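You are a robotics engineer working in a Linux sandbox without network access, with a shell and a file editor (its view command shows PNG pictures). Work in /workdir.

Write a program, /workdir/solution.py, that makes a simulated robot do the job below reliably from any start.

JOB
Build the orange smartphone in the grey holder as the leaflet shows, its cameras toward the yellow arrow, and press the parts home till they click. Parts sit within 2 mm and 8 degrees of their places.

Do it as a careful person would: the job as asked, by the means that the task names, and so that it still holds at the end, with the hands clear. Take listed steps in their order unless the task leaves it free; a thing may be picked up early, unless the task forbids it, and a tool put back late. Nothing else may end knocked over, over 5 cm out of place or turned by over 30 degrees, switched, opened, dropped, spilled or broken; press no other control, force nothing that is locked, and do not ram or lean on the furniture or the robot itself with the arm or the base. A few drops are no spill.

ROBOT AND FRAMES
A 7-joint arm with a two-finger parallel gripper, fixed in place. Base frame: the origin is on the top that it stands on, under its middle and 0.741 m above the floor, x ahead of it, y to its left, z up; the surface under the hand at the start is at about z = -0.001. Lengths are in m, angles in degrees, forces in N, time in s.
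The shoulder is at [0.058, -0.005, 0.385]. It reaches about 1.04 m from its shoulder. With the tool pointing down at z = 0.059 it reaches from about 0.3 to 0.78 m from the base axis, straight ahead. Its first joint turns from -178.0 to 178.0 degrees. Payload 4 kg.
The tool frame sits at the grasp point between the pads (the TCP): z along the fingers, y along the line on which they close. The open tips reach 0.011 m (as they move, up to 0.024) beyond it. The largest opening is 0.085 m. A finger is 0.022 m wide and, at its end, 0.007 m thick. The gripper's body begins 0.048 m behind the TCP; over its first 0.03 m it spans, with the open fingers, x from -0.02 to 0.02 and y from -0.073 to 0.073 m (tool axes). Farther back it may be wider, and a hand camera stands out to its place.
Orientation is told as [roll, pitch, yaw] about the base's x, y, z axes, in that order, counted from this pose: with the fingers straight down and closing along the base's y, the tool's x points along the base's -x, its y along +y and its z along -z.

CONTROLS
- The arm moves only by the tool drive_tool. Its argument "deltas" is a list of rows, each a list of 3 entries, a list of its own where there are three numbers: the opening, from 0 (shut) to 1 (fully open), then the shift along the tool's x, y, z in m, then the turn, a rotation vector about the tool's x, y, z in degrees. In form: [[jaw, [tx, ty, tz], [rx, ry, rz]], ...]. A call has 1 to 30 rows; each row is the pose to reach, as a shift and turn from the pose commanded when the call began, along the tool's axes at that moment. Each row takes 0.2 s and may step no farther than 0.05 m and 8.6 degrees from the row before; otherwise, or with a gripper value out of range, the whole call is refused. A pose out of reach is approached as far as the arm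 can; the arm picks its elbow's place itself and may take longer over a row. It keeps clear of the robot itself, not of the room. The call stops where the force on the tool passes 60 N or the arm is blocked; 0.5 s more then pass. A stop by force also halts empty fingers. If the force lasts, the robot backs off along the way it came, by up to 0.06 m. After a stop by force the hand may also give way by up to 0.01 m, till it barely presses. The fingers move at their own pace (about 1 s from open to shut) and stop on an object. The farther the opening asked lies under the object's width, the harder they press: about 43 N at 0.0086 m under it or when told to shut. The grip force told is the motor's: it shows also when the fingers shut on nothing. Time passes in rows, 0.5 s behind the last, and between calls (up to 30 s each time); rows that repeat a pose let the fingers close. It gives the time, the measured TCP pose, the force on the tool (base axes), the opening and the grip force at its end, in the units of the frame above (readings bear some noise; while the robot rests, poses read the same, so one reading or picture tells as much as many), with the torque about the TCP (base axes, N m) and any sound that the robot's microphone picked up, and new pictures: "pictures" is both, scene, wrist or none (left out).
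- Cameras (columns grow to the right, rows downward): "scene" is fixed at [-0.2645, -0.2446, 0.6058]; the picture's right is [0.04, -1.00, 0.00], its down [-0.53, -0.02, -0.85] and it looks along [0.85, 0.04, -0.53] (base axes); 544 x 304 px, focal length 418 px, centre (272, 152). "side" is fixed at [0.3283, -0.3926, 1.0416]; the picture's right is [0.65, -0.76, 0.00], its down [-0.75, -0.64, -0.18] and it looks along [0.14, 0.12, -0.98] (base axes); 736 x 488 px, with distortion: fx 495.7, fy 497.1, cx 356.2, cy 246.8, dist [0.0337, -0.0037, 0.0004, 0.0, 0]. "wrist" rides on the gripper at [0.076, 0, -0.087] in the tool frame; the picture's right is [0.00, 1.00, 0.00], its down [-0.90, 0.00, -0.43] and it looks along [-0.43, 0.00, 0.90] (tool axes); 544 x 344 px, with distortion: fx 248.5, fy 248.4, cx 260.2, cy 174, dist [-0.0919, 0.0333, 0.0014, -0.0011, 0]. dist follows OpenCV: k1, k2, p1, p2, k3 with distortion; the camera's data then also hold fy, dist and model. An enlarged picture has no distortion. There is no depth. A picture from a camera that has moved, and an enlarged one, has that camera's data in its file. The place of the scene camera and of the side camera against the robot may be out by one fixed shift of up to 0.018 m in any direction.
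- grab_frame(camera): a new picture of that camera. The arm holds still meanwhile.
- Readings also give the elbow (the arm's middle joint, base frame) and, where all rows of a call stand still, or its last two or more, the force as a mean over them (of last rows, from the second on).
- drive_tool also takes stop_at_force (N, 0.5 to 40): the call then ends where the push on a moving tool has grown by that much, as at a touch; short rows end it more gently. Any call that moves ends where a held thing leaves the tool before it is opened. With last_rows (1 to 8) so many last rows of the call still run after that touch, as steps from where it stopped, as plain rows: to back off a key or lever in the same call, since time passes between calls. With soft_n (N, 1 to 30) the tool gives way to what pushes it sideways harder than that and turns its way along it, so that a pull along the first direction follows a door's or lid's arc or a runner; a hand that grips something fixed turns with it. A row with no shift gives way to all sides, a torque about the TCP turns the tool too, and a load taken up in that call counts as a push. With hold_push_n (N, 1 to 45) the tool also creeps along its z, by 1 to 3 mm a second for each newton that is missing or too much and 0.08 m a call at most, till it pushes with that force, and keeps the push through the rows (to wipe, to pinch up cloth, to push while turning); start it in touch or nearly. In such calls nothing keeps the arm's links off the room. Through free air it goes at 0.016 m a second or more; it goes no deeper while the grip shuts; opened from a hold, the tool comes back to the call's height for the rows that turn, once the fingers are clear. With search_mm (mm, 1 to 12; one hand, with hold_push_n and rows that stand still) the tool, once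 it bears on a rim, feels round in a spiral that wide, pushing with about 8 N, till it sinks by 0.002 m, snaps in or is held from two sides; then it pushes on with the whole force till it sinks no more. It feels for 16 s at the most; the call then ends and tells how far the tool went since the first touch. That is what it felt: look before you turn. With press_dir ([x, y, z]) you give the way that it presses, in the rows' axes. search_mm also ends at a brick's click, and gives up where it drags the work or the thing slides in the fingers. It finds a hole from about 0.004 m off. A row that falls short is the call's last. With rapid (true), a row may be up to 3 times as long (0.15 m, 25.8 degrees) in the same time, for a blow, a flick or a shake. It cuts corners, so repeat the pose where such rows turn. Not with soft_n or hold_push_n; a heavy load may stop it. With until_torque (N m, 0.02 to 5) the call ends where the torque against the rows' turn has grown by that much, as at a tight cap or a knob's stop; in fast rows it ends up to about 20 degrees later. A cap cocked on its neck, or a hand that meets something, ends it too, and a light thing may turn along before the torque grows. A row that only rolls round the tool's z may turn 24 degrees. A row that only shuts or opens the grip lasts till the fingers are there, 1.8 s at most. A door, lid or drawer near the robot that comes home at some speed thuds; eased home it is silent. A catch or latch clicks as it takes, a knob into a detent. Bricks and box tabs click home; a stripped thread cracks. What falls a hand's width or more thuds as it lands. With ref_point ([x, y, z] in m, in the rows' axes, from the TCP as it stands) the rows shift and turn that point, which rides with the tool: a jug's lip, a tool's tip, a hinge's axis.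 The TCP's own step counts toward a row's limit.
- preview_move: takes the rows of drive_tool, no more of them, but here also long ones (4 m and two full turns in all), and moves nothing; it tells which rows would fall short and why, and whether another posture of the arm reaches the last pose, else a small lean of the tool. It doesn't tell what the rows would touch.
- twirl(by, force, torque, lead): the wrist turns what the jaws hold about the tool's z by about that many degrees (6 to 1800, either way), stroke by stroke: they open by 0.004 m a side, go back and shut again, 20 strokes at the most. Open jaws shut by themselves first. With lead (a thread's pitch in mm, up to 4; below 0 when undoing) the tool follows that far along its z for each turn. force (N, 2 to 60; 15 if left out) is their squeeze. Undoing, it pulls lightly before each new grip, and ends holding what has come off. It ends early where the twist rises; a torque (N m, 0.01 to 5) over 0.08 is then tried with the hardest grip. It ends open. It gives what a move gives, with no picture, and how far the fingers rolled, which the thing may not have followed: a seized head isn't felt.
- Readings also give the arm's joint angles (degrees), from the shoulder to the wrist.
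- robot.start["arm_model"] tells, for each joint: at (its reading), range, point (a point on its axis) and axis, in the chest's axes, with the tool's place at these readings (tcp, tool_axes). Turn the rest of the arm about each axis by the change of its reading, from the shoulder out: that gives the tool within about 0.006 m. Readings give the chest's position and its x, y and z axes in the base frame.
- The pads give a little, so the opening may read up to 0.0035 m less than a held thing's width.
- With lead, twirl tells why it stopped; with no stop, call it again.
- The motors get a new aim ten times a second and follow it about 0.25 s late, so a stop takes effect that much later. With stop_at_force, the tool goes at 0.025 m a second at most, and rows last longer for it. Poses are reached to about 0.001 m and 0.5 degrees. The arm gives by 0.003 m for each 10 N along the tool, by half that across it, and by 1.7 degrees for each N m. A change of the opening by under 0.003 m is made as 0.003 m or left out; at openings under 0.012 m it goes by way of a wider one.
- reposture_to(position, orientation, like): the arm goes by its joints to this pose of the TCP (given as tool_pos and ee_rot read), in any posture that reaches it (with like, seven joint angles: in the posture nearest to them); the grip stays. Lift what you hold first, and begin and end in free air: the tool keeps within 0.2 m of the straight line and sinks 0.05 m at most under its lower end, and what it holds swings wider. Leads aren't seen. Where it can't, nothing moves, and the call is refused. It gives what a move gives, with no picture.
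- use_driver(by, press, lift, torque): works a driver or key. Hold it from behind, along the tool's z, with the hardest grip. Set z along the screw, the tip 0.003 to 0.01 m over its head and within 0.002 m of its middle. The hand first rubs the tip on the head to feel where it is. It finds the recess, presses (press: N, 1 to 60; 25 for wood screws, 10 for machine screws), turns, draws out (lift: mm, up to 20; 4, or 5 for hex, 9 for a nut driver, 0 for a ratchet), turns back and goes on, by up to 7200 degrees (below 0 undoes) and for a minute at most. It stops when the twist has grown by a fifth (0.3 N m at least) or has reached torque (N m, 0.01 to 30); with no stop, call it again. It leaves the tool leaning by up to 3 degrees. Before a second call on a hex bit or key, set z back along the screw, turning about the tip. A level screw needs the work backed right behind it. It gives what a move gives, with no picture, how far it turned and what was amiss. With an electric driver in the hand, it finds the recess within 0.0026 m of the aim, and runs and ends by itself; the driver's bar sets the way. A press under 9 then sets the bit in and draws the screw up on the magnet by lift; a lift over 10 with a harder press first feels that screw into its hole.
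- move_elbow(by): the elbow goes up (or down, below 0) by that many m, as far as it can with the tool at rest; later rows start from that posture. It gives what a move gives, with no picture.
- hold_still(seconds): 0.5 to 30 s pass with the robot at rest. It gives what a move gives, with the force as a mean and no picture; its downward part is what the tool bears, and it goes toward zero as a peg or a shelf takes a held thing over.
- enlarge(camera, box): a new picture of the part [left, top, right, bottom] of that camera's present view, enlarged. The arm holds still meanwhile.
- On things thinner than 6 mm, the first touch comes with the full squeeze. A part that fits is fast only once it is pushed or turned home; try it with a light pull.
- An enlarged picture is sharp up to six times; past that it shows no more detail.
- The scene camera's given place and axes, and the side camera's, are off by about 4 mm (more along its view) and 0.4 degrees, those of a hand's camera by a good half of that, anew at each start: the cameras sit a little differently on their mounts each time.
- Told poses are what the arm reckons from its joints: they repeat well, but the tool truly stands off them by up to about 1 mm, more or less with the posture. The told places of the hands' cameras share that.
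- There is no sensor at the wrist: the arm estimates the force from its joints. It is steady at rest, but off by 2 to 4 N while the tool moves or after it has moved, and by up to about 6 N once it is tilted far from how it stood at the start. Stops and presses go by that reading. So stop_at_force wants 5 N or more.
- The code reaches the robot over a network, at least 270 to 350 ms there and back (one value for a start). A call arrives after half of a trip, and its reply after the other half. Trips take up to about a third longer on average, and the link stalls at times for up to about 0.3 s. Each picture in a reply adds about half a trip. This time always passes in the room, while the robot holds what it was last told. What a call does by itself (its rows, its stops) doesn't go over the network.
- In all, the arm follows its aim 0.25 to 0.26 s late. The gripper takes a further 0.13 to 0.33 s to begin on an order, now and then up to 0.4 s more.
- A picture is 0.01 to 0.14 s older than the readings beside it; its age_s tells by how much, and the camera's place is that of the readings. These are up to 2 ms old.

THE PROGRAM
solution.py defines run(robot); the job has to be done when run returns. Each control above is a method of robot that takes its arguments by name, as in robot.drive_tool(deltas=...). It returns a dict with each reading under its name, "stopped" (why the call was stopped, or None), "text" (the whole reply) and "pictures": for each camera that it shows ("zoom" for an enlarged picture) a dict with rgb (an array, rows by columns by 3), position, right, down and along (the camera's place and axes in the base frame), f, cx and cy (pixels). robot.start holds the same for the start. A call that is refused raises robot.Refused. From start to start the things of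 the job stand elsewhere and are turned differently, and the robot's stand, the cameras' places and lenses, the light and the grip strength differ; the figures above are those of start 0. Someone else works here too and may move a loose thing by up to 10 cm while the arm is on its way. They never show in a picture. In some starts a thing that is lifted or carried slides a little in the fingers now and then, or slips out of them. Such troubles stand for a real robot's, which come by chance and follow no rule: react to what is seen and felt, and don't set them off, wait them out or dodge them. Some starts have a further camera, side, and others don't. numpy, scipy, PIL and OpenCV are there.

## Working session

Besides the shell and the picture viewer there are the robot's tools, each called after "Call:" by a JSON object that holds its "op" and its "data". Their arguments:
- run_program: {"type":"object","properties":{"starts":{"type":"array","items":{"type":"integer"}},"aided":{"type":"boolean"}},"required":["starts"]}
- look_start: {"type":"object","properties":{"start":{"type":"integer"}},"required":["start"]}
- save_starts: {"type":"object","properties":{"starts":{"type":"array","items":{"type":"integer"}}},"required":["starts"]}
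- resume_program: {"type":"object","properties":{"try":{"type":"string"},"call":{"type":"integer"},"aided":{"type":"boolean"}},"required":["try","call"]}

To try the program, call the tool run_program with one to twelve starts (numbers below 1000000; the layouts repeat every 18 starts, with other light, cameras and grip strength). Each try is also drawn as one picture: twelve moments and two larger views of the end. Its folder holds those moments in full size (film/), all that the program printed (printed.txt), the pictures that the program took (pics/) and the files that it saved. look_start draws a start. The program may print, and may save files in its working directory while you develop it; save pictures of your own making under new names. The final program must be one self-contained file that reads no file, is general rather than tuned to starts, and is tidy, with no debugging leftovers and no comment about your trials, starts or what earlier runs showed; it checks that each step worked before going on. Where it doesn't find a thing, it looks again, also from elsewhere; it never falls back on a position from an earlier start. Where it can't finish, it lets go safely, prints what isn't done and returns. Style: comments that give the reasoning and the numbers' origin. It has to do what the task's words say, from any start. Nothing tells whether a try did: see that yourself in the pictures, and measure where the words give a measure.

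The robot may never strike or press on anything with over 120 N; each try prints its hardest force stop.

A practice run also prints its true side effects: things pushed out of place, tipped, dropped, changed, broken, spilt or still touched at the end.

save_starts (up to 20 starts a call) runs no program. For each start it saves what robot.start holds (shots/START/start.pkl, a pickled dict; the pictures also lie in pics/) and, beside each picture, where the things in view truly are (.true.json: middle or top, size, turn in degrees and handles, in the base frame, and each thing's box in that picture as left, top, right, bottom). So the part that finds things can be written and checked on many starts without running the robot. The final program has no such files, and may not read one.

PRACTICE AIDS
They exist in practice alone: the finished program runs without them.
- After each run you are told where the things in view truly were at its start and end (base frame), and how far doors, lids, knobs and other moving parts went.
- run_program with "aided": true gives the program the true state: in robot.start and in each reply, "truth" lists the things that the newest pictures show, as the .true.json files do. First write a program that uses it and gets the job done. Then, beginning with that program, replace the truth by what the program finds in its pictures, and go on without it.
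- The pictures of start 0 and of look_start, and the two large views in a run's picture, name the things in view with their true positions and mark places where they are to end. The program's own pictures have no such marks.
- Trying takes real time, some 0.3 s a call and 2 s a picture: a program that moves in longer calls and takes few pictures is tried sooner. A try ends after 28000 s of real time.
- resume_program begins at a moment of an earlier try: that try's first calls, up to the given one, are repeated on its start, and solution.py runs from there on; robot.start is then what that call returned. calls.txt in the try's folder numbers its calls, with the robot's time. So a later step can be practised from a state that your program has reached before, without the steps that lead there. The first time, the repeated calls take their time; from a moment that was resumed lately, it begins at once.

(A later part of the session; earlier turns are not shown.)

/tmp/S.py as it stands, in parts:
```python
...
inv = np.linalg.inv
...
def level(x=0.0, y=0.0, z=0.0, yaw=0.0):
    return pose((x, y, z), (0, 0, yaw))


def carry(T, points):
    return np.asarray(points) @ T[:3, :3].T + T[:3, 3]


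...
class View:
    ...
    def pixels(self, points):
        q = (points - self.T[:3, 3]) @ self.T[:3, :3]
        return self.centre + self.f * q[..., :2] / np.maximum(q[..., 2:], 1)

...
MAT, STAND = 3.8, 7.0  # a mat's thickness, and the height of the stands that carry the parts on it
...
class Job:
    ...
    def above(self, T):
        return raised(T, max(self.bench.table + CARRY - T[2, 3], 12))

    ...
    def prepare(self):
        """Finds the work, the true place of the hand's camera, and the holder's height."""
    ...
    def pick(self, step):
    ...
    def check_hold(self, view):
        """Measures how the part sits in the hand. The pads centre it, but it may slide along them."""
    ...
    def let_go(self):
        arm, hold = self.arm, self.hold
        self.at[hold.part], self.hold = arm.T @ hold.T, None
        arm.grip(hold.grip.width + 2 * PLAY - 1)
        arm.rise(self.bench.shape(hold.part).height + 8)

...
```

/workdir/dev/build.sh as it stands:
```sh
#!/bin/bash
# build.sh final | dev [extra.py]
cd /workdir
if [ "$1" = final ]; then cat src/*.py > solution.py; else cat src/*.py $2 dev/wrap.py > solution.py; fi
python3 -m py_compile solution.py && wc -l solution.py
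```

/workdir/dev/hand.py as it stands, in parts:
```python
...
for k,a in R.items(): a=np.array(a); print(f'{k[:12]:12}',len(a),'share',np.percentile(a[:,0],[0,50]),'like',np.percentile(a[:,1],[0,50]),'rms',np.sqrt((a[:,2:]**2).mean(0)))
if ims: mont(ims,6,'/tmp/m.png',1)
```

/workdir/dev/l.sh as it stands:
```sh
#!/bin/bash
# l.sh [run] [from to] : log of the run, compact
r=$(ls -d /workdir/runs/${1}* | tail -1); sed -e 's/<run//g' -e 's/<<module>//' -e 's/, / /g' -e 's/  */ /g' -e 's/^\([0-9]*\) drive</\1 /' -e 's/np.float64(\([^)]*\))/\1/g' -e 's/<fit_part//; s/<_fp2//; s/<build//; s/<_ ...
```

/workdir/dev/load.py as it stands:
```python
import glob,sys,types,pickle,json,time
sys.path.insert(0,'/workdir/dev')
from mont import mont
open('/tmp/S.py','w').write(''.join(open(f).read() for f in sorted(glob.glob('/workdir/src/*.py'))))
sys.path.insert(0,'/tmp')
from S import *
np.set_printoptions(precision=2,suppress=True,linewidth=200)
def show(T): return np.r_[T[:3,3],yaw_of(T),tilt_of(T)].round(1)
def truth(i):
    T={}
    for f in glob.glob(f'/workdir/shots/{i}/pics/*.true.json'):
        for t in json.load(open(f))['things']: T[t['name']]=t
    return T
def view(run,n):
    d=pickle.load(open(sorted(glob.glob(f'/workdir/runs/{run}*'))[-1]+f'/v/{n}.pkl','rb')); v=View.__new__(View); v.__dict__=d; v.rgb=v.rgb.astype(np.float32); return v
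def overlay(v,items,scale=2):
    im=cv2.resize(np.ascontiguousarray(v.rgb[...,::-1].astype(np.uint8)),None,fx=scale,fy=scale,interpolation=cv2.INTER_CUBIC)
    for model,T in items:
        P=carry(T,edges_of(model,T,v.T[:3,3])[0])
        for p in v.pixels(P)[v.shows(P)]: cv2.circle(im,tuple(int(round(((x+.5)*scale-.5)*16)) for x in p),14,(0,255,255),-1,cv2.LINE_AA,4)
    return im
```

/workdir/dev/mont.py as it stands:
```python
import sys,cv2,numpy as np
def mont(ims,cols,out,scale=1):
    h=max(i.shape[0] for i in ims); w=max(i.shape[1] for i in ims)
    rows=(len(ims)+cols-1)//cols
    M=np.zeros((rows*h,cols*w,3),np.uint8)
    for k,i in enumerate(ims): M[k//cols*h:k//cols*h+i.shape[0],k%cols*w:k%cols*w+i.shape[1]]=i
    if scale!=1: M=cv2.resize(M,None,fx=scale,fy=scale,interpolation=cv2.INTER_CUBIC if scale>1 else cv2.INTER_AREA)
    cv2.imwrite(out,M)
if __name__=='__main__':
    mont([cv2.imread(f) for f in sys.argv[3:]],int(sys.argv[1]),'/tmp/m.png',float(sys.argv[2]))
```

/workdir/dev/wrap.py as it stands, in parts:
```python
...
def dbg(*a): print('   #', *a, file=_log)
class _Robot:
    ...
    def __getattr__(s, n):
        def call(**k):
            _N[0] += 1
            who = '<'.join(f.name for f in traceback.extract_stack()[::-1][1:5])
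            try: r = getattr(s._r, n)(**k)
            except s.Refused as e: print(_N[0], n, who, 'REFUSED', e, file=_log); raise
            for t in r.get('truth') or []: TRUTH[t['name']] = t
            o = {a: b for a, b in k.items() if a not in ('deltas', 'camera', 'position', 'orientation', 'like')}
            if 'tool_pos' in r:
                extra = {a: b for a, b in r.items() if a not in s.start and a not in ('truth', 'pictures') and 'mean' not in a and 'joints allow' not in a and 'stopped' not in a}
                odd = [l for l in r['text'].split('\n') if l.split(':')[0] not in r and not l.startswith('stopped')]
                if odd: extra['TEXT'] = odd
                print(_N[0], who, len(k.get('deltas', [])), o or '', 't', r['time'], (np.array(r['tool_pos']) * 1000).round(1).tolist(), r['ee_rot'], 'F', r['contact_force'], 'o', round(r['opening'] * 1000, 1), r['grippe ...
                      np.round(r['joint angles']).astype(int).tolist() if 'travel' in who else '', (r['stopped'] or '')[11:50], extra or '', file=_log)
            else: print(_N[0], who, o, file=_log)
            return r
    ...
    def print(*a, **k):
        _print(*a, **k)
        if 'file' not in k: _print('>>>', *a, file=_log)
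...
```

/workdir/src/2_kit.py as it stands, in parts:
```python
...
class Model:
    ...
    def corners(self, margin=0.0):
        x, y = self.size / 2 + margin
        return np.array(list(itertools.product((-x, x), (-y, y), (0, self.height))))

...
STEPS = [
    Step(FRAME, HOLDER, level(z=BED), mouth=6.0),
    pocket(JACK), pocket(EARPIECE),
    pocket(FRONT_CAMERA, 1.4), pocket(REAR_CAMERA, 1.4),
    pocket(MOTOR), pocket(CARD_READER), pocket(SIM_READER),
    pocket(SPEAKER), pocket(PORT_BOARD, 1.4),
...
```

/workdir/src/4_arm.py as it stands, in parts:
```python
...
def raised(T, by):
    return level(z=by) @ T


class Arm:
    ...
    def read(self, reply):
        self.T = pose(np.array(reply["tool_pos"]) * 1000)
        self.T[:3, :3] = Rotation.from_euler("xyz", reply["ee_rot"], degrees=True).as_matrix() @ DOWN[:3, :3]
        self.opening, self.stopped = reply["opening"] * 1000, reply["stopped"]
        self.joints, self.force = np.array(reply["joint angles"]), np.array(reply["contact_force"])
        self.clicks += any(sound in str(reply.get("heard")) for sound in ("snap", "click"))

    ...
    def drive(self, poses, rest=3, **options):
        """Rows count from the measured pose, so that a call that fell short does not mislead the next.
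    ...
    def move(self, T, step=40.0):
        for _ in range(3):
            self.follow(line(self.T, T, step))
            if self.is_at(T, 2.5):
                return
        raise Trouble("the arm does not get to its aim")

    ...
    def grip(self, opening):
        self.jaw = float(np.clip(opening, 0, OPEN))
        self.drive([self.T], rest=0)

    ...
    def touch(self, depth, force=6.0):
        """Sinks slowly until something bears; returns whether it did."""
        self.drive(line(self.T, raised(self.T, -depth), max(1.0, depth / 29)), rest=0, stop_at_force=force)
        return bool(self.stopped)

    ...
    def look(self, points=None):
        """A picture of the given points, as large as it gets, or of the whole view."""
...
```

```bash
cd /workdir && dev/l.sh 026_start7 51 57 | grep -v "^ " | cut -c1-150; for f in runs/*/log.txt; do grep -B2 -H "^[0-9].*held thing left" $f | grep -v "#" | sed -e 's/runs.//; s/.log.txt//; s/, / /g' | cut -c1-175; done | grep -v "^02[346]" | head -24
```

```text
51 command<drive<follow<pick 7 t 104.3 [394.8 -125.1 25.0] [-0.1 -0.2 -144.1] F [0.6 -1.6 1.4] o 64.4 0.0 
52 command<drive<touch<pick 22 {stop_at_force: 6.0} t 108.2 [395.0 -125.5 13.6] [0.0 -0.2 -144.1] F [0.4 -0.9 3.2] o 64.4 0.2 row 16 
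53 command<drive<jog<settle 6 t 110.2 [394.6 -125.2 21.3] [0.0 -0.2 -144.1] F [0.9 0.4 0.8] o 64.4 0.0 
54 command<drive<grip<pick 1 t 111.7 [394.6 -125.1 21.3] [-0.1 -0.2 -144.1] F [1.0 0.3 0.8] o 60.5 0.1 
55 command<drive<grip<pick 1 t 113.2 [394.5 -125.2 21.4] [-0.1 -0.2 -144.1] F [0.7 0.3 1.2] o 59.1 20.1 
56 command<drive<pick 10 t 115.2 [394.1 -125.3 66.1] [0.1 -0.1 -144.1] F [0.1 -1.1 0.1] o 55.2 0.1 row 7: the held thing left the tool; th 
>>> the arm stopped in row 7: the held thing left the tool; the commanded pose is now the measured one

_path>.Trouble: the arm stopped in row 7: the held thing left the tool; the commanded pose is now the measured one

>>> calls 56 real 98 cpu 26
009_start7-58 drive<grip<pick<run 1  t 92.5 [521.4 5.3 28.1] [-0.2 -0.1 126.5] F [0.2 0.0 1.3] o 12.0 0.0   {"joints allow a turn about the tool's z of": [180.0 -290.0]}
009_start7:59 drive<grip<pick<run 1  t 94.2 [520.4 5.0 27.3] [-0.2 -0.1 126.5] F [1.2 -0.4 1.7] o 0.0 7.4  stopped in row 1: the held thing left the tool; the commanded pose i
010_start7-67 drive<grip<run<run 1  t 94.7 [395.3 -33.1 28.0] [0.4 0.0 -143.7] F [1.0 -0.9 0.9] o 14.0 0.0   
010_start7:68 drive<grip<run<run 1  t 97.2 [396.0 -33.8 29.2] [0.5 0.0 -143.7] F [0.5 -1.8 1.0] o 6.9 0.0  row 1: the held thing left the tool; th 
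--
010_start7-145 drive<grip<run<run 1  t 195.3 [349.4 -64.3 30.1] [0.0 0.2 -143.7] F [-0.1 1.1 6.0] o 6.0 3.1   
010_start7:146 drive<rise<run<run 1  t 196.4 [349.6 -65.3 33.5] [0.0 0.2 -143.8] F [0.6 0.4 0.2] o 5.3 0.1  row 1: the held thing left the tool; th 
--
010_start7-170 drive<grip<run<run 1  t 228.0 [491.2 -51.6 26.3] [0.0 0.1 -143.8] F [-1.1 -0.1 4.7] o 48.3 18.7   
010_start7:171 drive<rise<run<run 1  t 228.8 [491.2 -52.2 28.1] [0.1 0.1 -143.8] F [0.6 -0.3 0.1] o 42.1 0.1  row 1: the held thing left the tool; th 
011_start7-22 drive<zset<run<run 3  t 38.5 [549.6 -31.4 29.5] [-0.2 0.2 126.1] F [0.8 0.7 1.7] o 14.7 0.1   
011_start7-23 drive<zset<run<run 5  t 40.3 [549.5 -31.4 29.9] [-0.2 0.2 126.1] F [1.3 -0.5 0.8] o 14.7 0.0   
011_start7:24 drive<grip<run<run 1  t 41.8 [550.3 -31.5 30.6] [-0.4 0.3 126.1] F [1.8 0.5 2.6] o 10.3 0.4  row 1: the held thing left the tool; th 
--
011_start7-34 drive<grip<run<run 1  t 54.6 [521.9 5.7 35.0] [0.1 0.0 126.2] F [1.0 -1.2 0.4] o 2.8 0.1   
011_start7-35 drive<touch<run<run 11 {'stop_at_force': 6.0} t 57.2 [522.8 5.6 30.1] [0.1 0.0 126.1] F [0.4 -0.8 1.5] o 0.0 33.1  row 9: the force on the tool changed by 
011_start7:36 drive<rise<run<run 1  t 58.2 [522.1 5.5 34.6] [0.1 0.0 126.1] F [1.7 -1.3 -0.2] o 0.0 9.7  row 1: the held thing left the tool; th 
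--
011_start7-181 drive<zset<run<run 5  t 272.7 [395.2 -33.1 28.4] [0.0 0.3 -144.0] F [0.5 -0.7 1.0] o 14.0 0.1   
011_start7-182 drive<zset<run<run 5  t 274.5 [395.8 -33.1 28.1] [0.0 0.3 -144.0] F [0.0 -0.3 2.3] o 14.0 0.1   
011_start7:183 drive<grip<run<run 1  t 275.9 [396.2 -33.5 29.0] [0.1 0.4 -144.0] F [1.1 -0.9 1.7] o 6.0 0.0  row 1: the held thing left the tool; th 
--
011_start7-200 drive<zset<run<run 3  t 298.9 [366.9 3.8 28.3] [0.2 0.0 -143.8] F [-0.3 0.9 2.8] o 14.0 0.0   
011_start7-201 drive<zset<run<run 5  t 300.6 [366.9 3.9 27.9] [0.2 0.0 -143.8] F [0.1 -1.0 2.1] o 14.0 0.1   
```

```bash
cd /workdir && sed -i "s/for f in traceback.extract_stack()\[::-1\]\[1:5\])/for f in traceback.extract_stack()[::-1][1:6] if f.name != 'command')/" dev/wrap.py && cat > dev/x12.py <<'E'

def run(robot):
    global BITE
    job = Job(robot); arm = job.arm
    job.prepare()
    modes = [(3.1, 3), (4.6, 3), (4.6, 9)]
    for k, step in enumerate(STEPS):
        for j in range(3):
            BITE, squeeze = modes[(k + j) % 3]; n = -1
            try:
                job.pick(step); top = arm.T; n = 0
                arm.grip(job.hold.grip.width - squeeze)
                for n in range(5):
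                    arm.drive([level(*d) @ top for d in [(0, 0, 4), (2, 2, 4), (0, 0, 4), (0, 0, 0), (0, 0, 0), (30, 0, 0), (60, 0, 0), (30, 0, 0), (0, 0, 0)] * 3])
                h0 = job.hold.T
                job.check_hold(arm.look(carry(arm.T @ job.hold.T, step.part.corners(10))))
                dbg('TEST', step.part.name, BITE, squeeze, 'ok', (job.hold.T - h0)[:2, 3])
                back = raised(top, job.bench.table + MAT + STAND + 4 - (top @ job.hold.T)[2, 3])
                arm.move(back); arm.touch(10); job.let_go()
            except Trouble as t:
                dbg('TEST', step.part.name, BITE, squeeze, 'FAIL', n, str(t)[:60]); job.hold = None; job.at.pop(step.part, None)
                arm.grip(60); arm.move(job.above(arm.T)); break
    print('\n' * 30)
E
echo '{"tries":4,"only":["frame","earp","rear","motor","memory","sim","main","charg","large"]}' > dev/cfg.json; dev/build.sh dev dev/x12.py
```

```text
1389 solution.py
```

Call:
{"op": "run_program", "data": {"starts": [13,7,3], "aided": true}}

```text
start 13: the program ran to its end; ended at 1564 s after 527 calls; force stops 0; side effects: none; picture: runs/027_start13/film.png
truly, at the start (base frame, m): small phone frame middle [0.378, 0.108, 0.007], turned -112.0 degrees; phone earpiece middle [0.556, 0.069, 0.007], turned -112.0 degrees; headphone jack middle [0.59, 0.152, 0.007], turned -112.0 degrees; sim reader middle [0.457, 0.156, 0.007], turned -112.0 degrees; memory card reader middle [0.474, 0.199, 0.007], turned -112.0 degrees; vibration motor middle [0.406, 0.176, 0.007], turned -112.0 degrees; phone loudspeaker middle [0.289, -0.111, 0.007], turned -125.0 degrees; rear camera middle [0.539, 0.026, 0.008], turned -112.0 degrees; front camera middle [0.573, 0.111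, 0.007], turned -112.0 degrees; small main board middle [0.49, 0.065, 0.006], turned -112.0 degrees; large shield middle [0.516, 0.13, 0.007], turned -112.0 degrees; small shield middle [0.535, 0.176, 0.007], turned -112.0 degrees; charging port board middle [0.373, 0.23, 0.007], turned -112.0 degrees; small phone battery middle [0.224, -0.074, 0.007], turned -125.0 degrees; wide board bracket middle [0.301, -0.327, -0.004], turned 101.0 degrees; narrow antenna bracket middle [0.4, -0.214, 0.004], turned -125.0 degrees
truly, at the end (base frame, m): small phone frame middle [0.378, 0.106, 0.007], turned -112.0 degrees; phone earpiece middle [0.555, 0.068, 0.007], turned -113.0 degrees; headphone jack middle [0.59, 0.152, 0.007], turned -112.0 degrees; sim reader middle [0.449, 0.129, 0.0], turned -105.0 degrees; memory card reader middle [0.47, 0.194, 0.004], turned -101.0 degrees; vibration motor middle [0.405, 0.178, 0.007], turned -113.0 degrees; phone loudspeaker middle [0.289, -0.111, 0.007], turned -125.0 degrees; rear camera middle [0.539, 0.025, 0.008], turned -112.0 degrees; front camera middle [0.574, 0.111, 0.007], turned -112.0 degrees; small main board middle [0.489, 0.065, 0.006], turned -112.0 degrees; large shield middle [0.52, 0.135, 0.007], turned -112.0 degrees; small shield middle [0.535, 0.176, 0.007], turned -112.0 degrees; charging port board middle [0.361, 0.242, 0.002], turned -163.0 degrees; small phone battery middle [0.224, -0.074, 0.007], turned -125.0 degrees; wide board bracket middle [0.301, -0.327, -0.004], turned 101.0 degrees; narrow antenna bracket middle [0.4, -0.214, 0.004], turned -125.0 degrees































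calls 527 real 1393 cpu 43

start 7: the program ran to its end; ended at 195 s after 89 calls; force stops 0; side effects: none; picture: runs/027_start7/film.png
truly, at the start (base frame, m): small phone frame middle [0.394, -0.125, 0.005], turned -54.0 degrees; phone earpiece middle [0.522, 0.006, 0.005], turned -54.0 degrees; headphone jack middle [0.468, 0.078, 0.005], turned -54.0 degrees; sim reader middle [0.395, -0.033, 0.004], turned -54.0 degrees; memory card reader middle [0.368, 0.004, 0.004], turned -54.0 degrees; vibration motor middle [0.351, -0.066, 0.005], turned -54.0 degrees; phone loudspeaker middle [0.596, -0.332, 0.005], turned -55.0 degrees; rear camera middle [0.549, -0.032, 0.005], turned -54.0 degrees; front camera middle [0.494, 0.043, 0.005], turned -54.0 degrees; small main board middle [0.49, -0.053, 0.004], turned -54.0 degrees; large shield middle [0.448, 0.004, 0.004], turned -54.0 degrees; small shield middle [0.419, 0.044, 0.004], turned -54.0 degrees; charging port board middle [0.288, -0.065, 0.005], turned -54.0 degrees; small phone battery middle [0.539, -0.38, 0.005], turned -55.0 degrees; wide board bracket middle [0.453, -0.272, -0.006], turned -25.0 degrees; narrow antenna bracket middle [0.732, -0.263, 0.002], turned -55.0 degrees
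truly, at the end (base frame, m): small phone frame middle [0.438, -0.13, 0.002], turned -51.0 degrees; phone earpiece middle [0.522, 0.006, 0.005], turned -54.0 degrees; headphone jack middle [0.468, 0.078, 0.005], turned -54.0 degrees; sim reader middle [0.395, -0.033, 0.004], turned -54.0 degrees; memory card reader middle [0.368, 0.004, 0.004], turned -54.0 degrees; vibration motor middle [0.351, -0.066, 0.005], turned -54.0 degrees; phone loudspeaker middle [0.596, -0.332, 0.005], turned -55.0 degrees; rear camera middle [0.549, -0.032, 0.005], turned -54.0 degrees; front camera middle [0.494, 0.043, 0.005], turned -54.0 degrees; small main board middle [0.49, -0.053, 0.004], turned -54.0 degrees; large shield middle [0.448, 0.004, 0.004], turned -54.0 degrees; small shield middle [0.419, 0.044, 0.004], turned -54.0 degrees; charging port board middle [0.288, -0.065, 0.005], turned -54.0 degrees; small phone battery middle [0.539, -0.38, 0.005], turned -55.0 degrees; wide board bracket middle [0.453, -0.272, -0.006], turned -25.0 degrees; narrow antenna bracket middle [0.732, -0.263, 0.002], turned -55.0 degrees
se] @ step.seat
           ~~~~~~~^^^^^^^^^^^
KeyError: <<run_path>.Model object at 0x7f632210e6d0>

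calls 89 real 168 cpu 25

start 3: the program ran to its end; ended at 181 s after 81 calls; force stops 0; side effects: none; picture: runs/027_start3/film.png
truly, at the start (base frame, m): small phone frame middle [0.315, 0.206, 0.004], turned -117.0 degrees; phone earpiece middle [0.489, 0.153, 0.004], turned -117.0 degrees; headphone jack middle [0.529, 0.233, 0.005], turned -117.0 degrees; sim reader middle [0.397, 0.248, 0.004], turned -117.0 degrees; memory card reader middle [0.418, 0.289, 0.004], turned -117.0 degrees; phone loudspeaker middle [0.309, -0.073, 0.005], turned -123.0 degrees; rear camera middle [0.469, 0.111, 0.005], turned -117.0 degrees; front camera middle [0.51, 0.194, 0.005], turned -117.0 degrees; small main board middle [0.423, 0.154, 0.004], turned -117.0 degrees; large shield middle [0.454, 0.217, 0.004], turned -117.0 degrees; small shield middle [0.477, 0.262, 0.004], turned -117.0 degrees; charging port board middle [0.32, 0.329, 0.005], turned -117.0 degrees; small phone battery middle [0.242, -0.038, 0.005], turned -123.0 degrees; wide board bracket middle [0.491, -0.055, -0.006], turned -138.0 degrees; narrow antenna bracket middle [0.422, -0.174, 0.002], turned -123.0 degrees; orange phone cover middle [0.222, -0.208, -0.005], turned 74.0 degrees
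truly, at the end (base frame, m): small phone frame middle [0.355, 0.203, 0.004], turned -117.0 degrees; phone earpiece middle [0.489, 0.153, 0.004], turned -117.0 degrees; headphone jack middle [0.529, 0.233, 0.005], turned -117.0 degrees; sim reader middle [0.397, 0.248, 0.004], turned -117.0 degrees; memory card reader middle [0.418, 0.289, 0.004], turned -117.0 degrees; vibration motor middle [0.348, 0.272, 0.004], turned -117.0 degrees; phone loudspeaker middle [0.309, -0.073, 0.005], turned -123.0 degrees; rear camera middle [0.469, 0.111, 0.005], turned -117.0 degrees; small main board middle [0.423, 0.154, 0.004], turned -117.0 degrees; large shield middle [0.454, 0.217, 0.004], turned -117.0 degrees; small shield middle [0.477, 0.262, 0.004], turned -117.0 degrees; charging port board middle [0.32, 0.329, 0.005], turned -117.0 degrees; small phone battery middle [0.242, -0.038, 0.005], turned -123.0 degrees; wide board bracket middle [0.491, -0.055, -0.006], turned -138.0 degrees; narrow antenna bracket middle [0.422, -0.174, 0.002], turned -123.0 degrees; orange phone cover middle [0.222, -0.208, -0.005], turned 74.0 degrees
se] @ step.seat
           ~~~~~~~^^^^^^^^^^^
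KeyError: <<run_path>.Model object at 0x7f72eb8126d0>

calls 81 real 149 cpu 26
```

```bash
cd /workdir && for s in 3 7 13; do echo == $s; dev/l.sh 027_start$s | grep -E "TEST|Error" | cut -c9-110 | sed 's/the arm stopped in//; s/[a-z]* *\([a-z]* [0-9]\)/\1/' | paste - - - ; done
```

```text
== 3
 3.1 3 FAIL 3  row 28: the held thing left the tool; the	: <_path>.Model at 0x7f72eb8126d0>	: <_path>.Model at 0x7f72eb8126d0>
== 7
 3.1 3 ok [ 0.12 -0.25]	 4.6 3 FAIL 0  row 10: the held thing left the tool; the	: <_path>.Model at 0x7f632210e6d0>
: <_path>.Model at 0x7f632210e6d0>		
== 13
 3.1 3 ok [-0.66 0.06]	 4.6 3 ok [ 2.49 -0.08]	 4.6 9 ok [-0.12 0.04]
 4.6 3 ok [ 2.07 -0.46]	 4.6 9 ok [ 0.02 -0.19]	 3.1 3 ok [-0.25 0.35]
camera 4.6 9 ok [-0.15 0.24]	camera 3.1 3 ok [-0.07 -0.05]	camera 4.6 3 ok [-0.53 0.02]
motor 3.1 3 ok [-0.3 -0.13]	motor 4.6 3 ok [-0.67 -0.15]	motor 4.6 9 ok [ 0.46 -0.29]
memory reader 4.6 3 ok [-1.63 -0.12]	memory reader 4.6 9 ok [-0.6 -0.46]	memory reader 3.1 3 FAIL -1  row 6: the held thing left the tool; the 
reader 4.6 9 ok [-0.7 -0. ]	reader 3.1 3 FAIL 0  row 12: the held thing left the tool; the	charging board 3.1 3 FAIL 1  row 6: the held thing left the tool; the 
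board 4.6 3 ok [-0.34 0.1 ]	board 4.6 9 ok [-0.38 -0.46]	board 3.1 3 ok [-0.14 -0.52]
shield 4.6 9 ok [ 0.66 -0.18]	shield 3.1 3 ok [-0.45 -0.05]	shield 4.6 3 ok [-0.19 0.02]
```

```bash
cd /workdir && sed -i 's/modes = .*/modes = [(3.1, 9), (4.0, 9), (4.0, 3)]/; s/enumerate(STEPS)/enumerate(STEPS[::-1])/; s/modes\[(k + j) % 3\]/modes[j]/' dev/x12.py && echo '{"tries":4,"only":["frame","earp","batt","motor","memory","sim","main","charg","large","loud"]}' > dev/cfg.json; dev/build.sh dev dev/x12.py
```

```text
1389 solution.py
```

Call:
{"op": "run_program", "data": {"starts": [7,3], "aided": true}}

```text
start 7: the program ran to its end; ended at 1487 s after 513 calls; force stops 0; side effects: none; picture: runs/028_start7/film.png
truly, at the start (base frame, m): small phone frame middle [0.394, -0.125, 0.005], turned -54.0 degrees; phone earpiece middle [0.522, 0.006, 0.005], turned -54.0 degrees; headphone jack middle [0.468, 0.078, 0.005], turned -54.0 degrees; sim reader middle [0.395, -0.033, 0.004], turned -54.0 degrees; memory card reader middle [0.368, 0.004, 0.004], turned -54.0 degrees; vibration motor middle [0.351, -0.066, 0.005], turned -54.0 degrees; phone loudspeaker middle [0.596, -0.332, 0.005], turned -55.0 degrees; rear camera middle [0.549, -0.032, 0.005], turned -54.0 degrees; front camera middle [0.494, 0.043, 0.005], turned -54.0 degrees; small main board middle [0.49, -0.053, 0.004], turned -54.0 degrees; large shield middle [0.448, 0.004, 0.004], turned -54.0 degrees; small shield middle [0.419, 0.044, 0.004], turned -54.0 degrees; charging port board middle [0.288, -0.065, 0.005], turned -54.0 degrees; small phone battery middle [0.539, -0.38, 0.005], turned -55.0 degrees; wide board bracket middle [0.453, -0.272, -0.006], turned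 -25.0 degrees; narrow antenna bracket middle [0.732, -0.263, 0.002], turned -55.0 degrees
truly, at the end (base frame, m): small phone frame middle [0.395, -0.127, 0.005], turned -54.0 degrees; phone earpiece middle [0.523, 0.005, 0.005], turned -54.0 degrees; headphone jack middle [0.468, 0.078, 0.005], turned -54.0 degrees; sim reader middle [0.394, -0.032, 0.004], turned -54.0 degrees; memory card reader middle [0.366, 0.007, 0.004], turned -55.0 degrees; vibration motor middle [0.352, -0.066, 0.005], turned -54.0 degrees; phone loudspeaker middle [0.597, -0.332, 0.005], turned -55.0 degrees; rear camera middle [0.549, -0.032, 0.005], turned -54.0 degrees; front camera middle [0.494, 0.043, 0.005], turned -54.0 degrees; small main board middle [0.493, -0.052, 0.004], turned -42.0 degrees; large shield middle [0.449, 0.004, 0.004], turned -54.0 degrees; small shield middle [0.419, 0.044, 0.004], turned -54.0 degrees; charging port board middle [0.337, -0.018, -0.002], turned 24.0 degrees; small phone battery middle [0.549, -0.376, 0.005], turned -56.0 degrees; wide board bracket middle [0.453, -0.272, -0.006], turned -25.0 degrees; narrow antenna bracket middle [0.732, -0.263, 0.002], turned -55.0 degrees































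calls 513 real 1306 cpu 46

start 3: the program ran to its end; ended at 1511 s after 518 calls; force stops 0; side effects: none; picture: runs/028_start3/film.png
truly, at the start (base frame, m): small phone frame middle [0.315, 0.206, 0.004], turned -117.0 degrees; phone earpiece middle [0.489, 0.153, 0.004], turned -117.0 degrees; headphone jack middle [0.529, 0.233, 0.005], turned -117.0 degrees; sim reader middle [0.397, 0.248, 0.004], turned -117.0 degrees; memory card reader middle [0.418, 0.289, 0.004], turned -117.0 degrees; phone loudspeaker middle [0.309, -0.073, 0.005], turned -123.0 degrees; rear camera middle [0.469, 0.111, 0.005], turned -117.0 degrees; front camera middle [0.51, 0.194, 0.005], turned -117.0 degrees; small main board middle [0.423, 0.154, 0.004], turned -117.0 degrees; large shield middle [0.454, 0.217, 0.004], turned -117.0 degrees; small shield middle [0.477, 0.262, 0.004], turned -117.0 degrees; charging port board middle [0.32, 0.329, 0.005], turned -117.0 degrees; small phone battery middle [0.242, -0.038, 0.005], turned -123.0 degrees; wide board bracket middle [0.491, -0.055, -0.006], turned -138.0 degrees; narrow antenna bracket middle [0.422, -0.174, 0.002], turned -123.0 degrees; orange phone cover middle [0.222, -0.208, -0.005], turned 74.0 degrees
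truly, at the end (base frame, m): small phone frame middle [0.331, 0.219, 0.004], turned -116.0 degrees; phone earpiece middle [0.488, 0.153, 0.004], turned -116.0 degrees; headphone jack middle [0.53, 0.233, 0.005], turned -117.0 degrees; sim reader middle [0.412, 0.238, 0.005], turned 153.0 degrees; memory card reader middle [0.468, 0.272, 0.003], turned 129.0 degrees; vibration motor middle [0.345, 0.273, 0.004], turned -116.0 degrees; phone loudspeaker middle [0.306, -0.072, 0.005], turned -123.0 degrees; rear camera middle [0.469, 0.111, 0.005], turned -117.0 degrees; small main board middle [0.425, 0.154, 0.004], turned -116.0 degrees; large shield middle [0.475, 0.276, -0.003], turned -4.0 degrees; small shield middle [0.478, 0.26, 0.004], turned -114.0 degrees; charging port board middle [0.319, 0.328, 0.005], turned -118.0 degrees; small phone battery middle [0.241, -0.038, 0.005], turned -124.0 degrees; wide board bracket middle [0.491, -0.055, -0.006], turned -138.0 degrees; narrow antenna bracket middle [0.422, -0.174, 0.002], turned -123.0 degrees; orange phone cover middle [0.222, -0.208, -0.005], turned 74.0 degrees































calls 518 real 1334 cpu 49
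```

```bash
cd /workdir && for s in 3 7; do echo == $s; dev/l.sh 028_start$s | grep -E "TEST|Error" | cut -c9-80 | sed 's/the arm stopped in//; s/[a-z]* *\([a-z]* [0-9]\)/\1/' | paste - - - ; done
```

```text
== 3
 3.1 9 ok [0.16 1.13]	 4.0 9 ok [ 0.01 -0.14]	 4.0 3 ok [0.4 0.34]
shield 3.1 9 FAIL 0  row 7: the held thing left 	board 3.1 9 ok [-0.55 0.28]	board 4.0 9 ok [-0.19 -0.07]
board 4.0 3 ok [1.59 0.04]	charging board 3.1 9 ok [-0.51 0.42]	charging board 4.0 9 ok [-1.27 0.55]
charging board 4.0 3 ok [-0.97 0.37]	 3.1 9 ok [-0.37 0.11]	 4.0 9 ok [-0.24 -0.12]
 4.0 3 ok [0.3 0.14]	reader 3.1 9 ok [-0.47 0.53]	reader 4.0 9 ok [0.06 0.32]
reader 4.0 3 FAIL 0  row 29: the held thing left t	memory reader 3.1 9 FAIL 0  row 19: the held thin	motor 3.1 9 ok [-0.28 0.13]
motor 4.0 9 ok [-0.21 0.23]	motor 4.0 3 ok [-0.17 0.24]	 3.1 9 ok [-0.22 0.27]
 4.0 9 ok [ 0.76 -0.23]	 4.0 3 ok [0.19 0.43]	 3.1 9 FAIL 0  row 7: the held thing left the too
== 7
 3.1 9 ok [ 0.32 -0.18]	 4.0 9 ok [ 0.33 -0.4 ]	 4.0 3 FAIL 0  row 12: the held thing left the 
shield 3.1 9 ok [ 0.17 -0.4 ]	shield 4.0 9 ok [-0.22 -0.17]	shield 4.0 3 ok [-0.34 -0.34]
board 3.1 9 FAIL -1  row 9: the held thing left t	charging board 3.1 9 FAIL 3  row 24: the held thi	 3.1 9 ok [-0.18 0.17]
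 4.0 9 ok [-0.11 -0.28]	 4.0 3 ok [-0.17 0.1 ]	reader 3.1 9 ok [-0.23 -0.15]
reader 4.0 9 ok [-0.23 -0.51]	reader 4.0 3 ok [ 0.09 -0.38]	memory reader 3.1 9 ok [-0.22 -0.02]
memory reader 4.0 9 ok [-0.45 0.2 ]	memory reader 4.0 3 ok [ 1.2 -0.14]	motor 3.1 9 ok [0.01 0.14]
motor 4.0 9 ok [-1.04 -0.64]	motor 4.0 3 ok [ 0.14 -0.52]	 3.1 9 ok [-0.18 -0.19]
 4.0 9 ok [0.58 0.03]	 4.0 3 ok [-0.11 -0.19]	 3.1 9 FAIL -1  row 6: the held thing left the to
```

```bash
cd /workdir
cd dev; grep -h "fit pick headphone" ../runs/02[346]*/log.txt | cut -c1-80; python3 - <<'E'
from load import *
import re
ims=[]
for r in sorted(glob.glob('/workdir/runs/02[346]*')):
    for m in re.finditer(r"fit pick headphone jack \[(\d+)\] (\[[^\]]*\])",open(r+'/log.txt').read()):
        v=view(r.split('/')[-1],int(m[1])); T=level(*eval(m[2])[:4]); c=v.pixels(T[:3,3]).astype(int)
        im=np.ascontiguousarray((255*(v.rgb/255)**.6).astype(np.uint8)[c[1]-80:c[1]+100,c[0]-70:c[0]+70,::-1])
        tr=truth(int(r.split('start')[1])); yaw=[t for k,t in tr.items() if 'jack' in k][0]; yaw=[x for k,x in yaw.items() if 'turn' in k][0]
        e=carry(inv(level(*T[:3,3],yaw)),v.T[:3,3]); cv2.putText(im,f'{e[0]:.0f} {e[1]:.0f}',(2,14),0,.5,(255,0,255),1); ims.append(im)
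mont(ims,8,'/tmp/a.png',1)
f=sorted(glob.glob('/workdir/runs/024_start13/film/*')); print(f[-3:])
b=cv2.imread(f[-1]); print(b.shape)
mont([cv2.imread('/tmp/a.png'),b],1,'/tmp/m.png',1)
E
```

```text
   # fit pick headphone jack [100] [589.55, 152.0, 5.3, -111.82, 0.04] d [-0. -0
   # fit pick headphone jack [112] [468.37, 78.42, 2.94, 126.18, 0.03] d [-0.01 
   # fit pick headphone jack [102] [590.04, 152.6, 5.3, -111.72, 0.02] d [-0.   
   # fit pick headphone jack [89] [528.84, 232.69, 2.6, 63.58, 0.01] d [-0.    0
   # fit pick headphone jack [112] [622.71, 137.71, 8.0, -123.21, 0.01] d [0.   
   # fit pick headphone jack [89] [468.37, 78.25, 3.14, 126.1, 0.02] d [-0.  0. 
   # fit pick headphone jack [86] [589.94, 153.11, 5.45, -111.91, 0.01] d [-0. -Traceback (most recent call last):
  File "<stdin>", line 8, in <module>
IndexError: list index out of range
```

View /tmp/a.png

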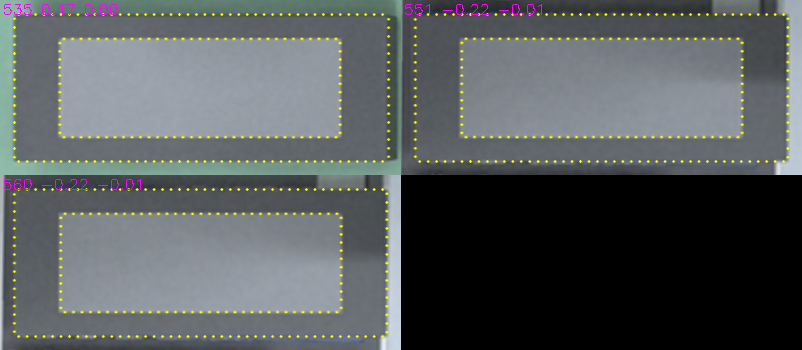

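```bash
cd /workdir && wc -l src/* dev/*.py dev/*.sh && cat dev/build.sh && cat src/1_geometry.py
```

```text
    65 src/1_geometry.py
   214 src/2_kit.py
   224 src/3_vision.py
   203 src/4_arm.py
   162 src/5_bench.py
   392 src/6_job.py
    91 dev/base.py
    19 dev/e1.py
    31 dev/e2.py
    31 dev/e3.py
    24 dev/e4.py
    13 dev/hand.py
    21 dev/load.py
     9 dev/masks.py
    10 dev/mont.py
    20 dev/pb.py
    20 dev/resid.py
    17 dev/s.py
     6 dev/sub.py
    12 dev/sv.py
    67 dev/vis.py
   106 dev/wrap.py
    67 dev/x0.py
    68 dev/x1.py
    22 dev/x10.py
    25 dev/x11.py
    23 dev/x12.py
    68 dev/x2.py
    75 dev/x3.py
    71 dev/x4.py
    90 dev/x5.py
    89 dev/x6.py
    80 dev/x7.py
    85 dev/x8.py
    14 dev/x9.py
     5 dev/build.sh
     3 dev/l.sh
    14 dev/v.sh
  2556 total
#!/bin/bash
# build.sh final | dev [extra.py]
cd /workdir
if [ "$1" = final ]; then cat src/*.py > solution.py; else cat src/*.py $2 dev/wrap.py > solution.py; fi
python3 -m py_compile solution.py && wc -l solution.py
"""Builds the orange smartphone in its holder, in the leaflet's order.

Lengths are in mm and angles in degrees; poses are 4 x 4 matrices in the base frame.
"""
import functools
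import itertools
from dataclasses import dataclass

import cv2
import numpy as np
from scipy.ndimage import binary_fill_holes
from scipy.spatial.transform import Rotation


class Trouble(Exception):
    """A step did not work out."""


# ------------------------------------------------------------------ geometry

DOWN = np.diag([-1.0, 1.0, -1.0, 1.0])  # the tool's axes at roll = pitch = yaw = 0
inv = np.linalg.inv
norm = np.linalg.norm


def pose(place=(0, 0, 0), turn=(0, 0, 0)):
    T = np.eye(4)
    T[:3, :3] = cv2.Rodrigues(np.radians(np.asarray(turn, float)))[0]
    T[:3, 3] = place
    return T


def level(x=0.0, y=0.0, z=0.0, yaw=0.0):
    return pose((x, y, z), (0, 0, yaw))


def carry(T, points):
    return np.asarray(points) @ T[:3, :3].T + T[:3, 3]


def turn_of(T):
    return Rotation.from_matrix(T[:3, :3]).as_rotvec(degrees=True)


def yaw_of(T):
    return np.degrees(np.arctan2(-T[0, 1], T[1, 1]))


def tilt_of(T):
    return np.degrees(np.arccos(min(1.0, abs(T[2, 2]))))


def flattened(T):
    return level(*T[:3, 3], yaw_of(T))


def wrap(angle, period=360.0):
    return (angle + period / 2) % period - period / 2


def apart(A, B):
    """Distance between two poses as seen from above."""
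    return norm(A[:2, 3] - B[:2, 3])
```

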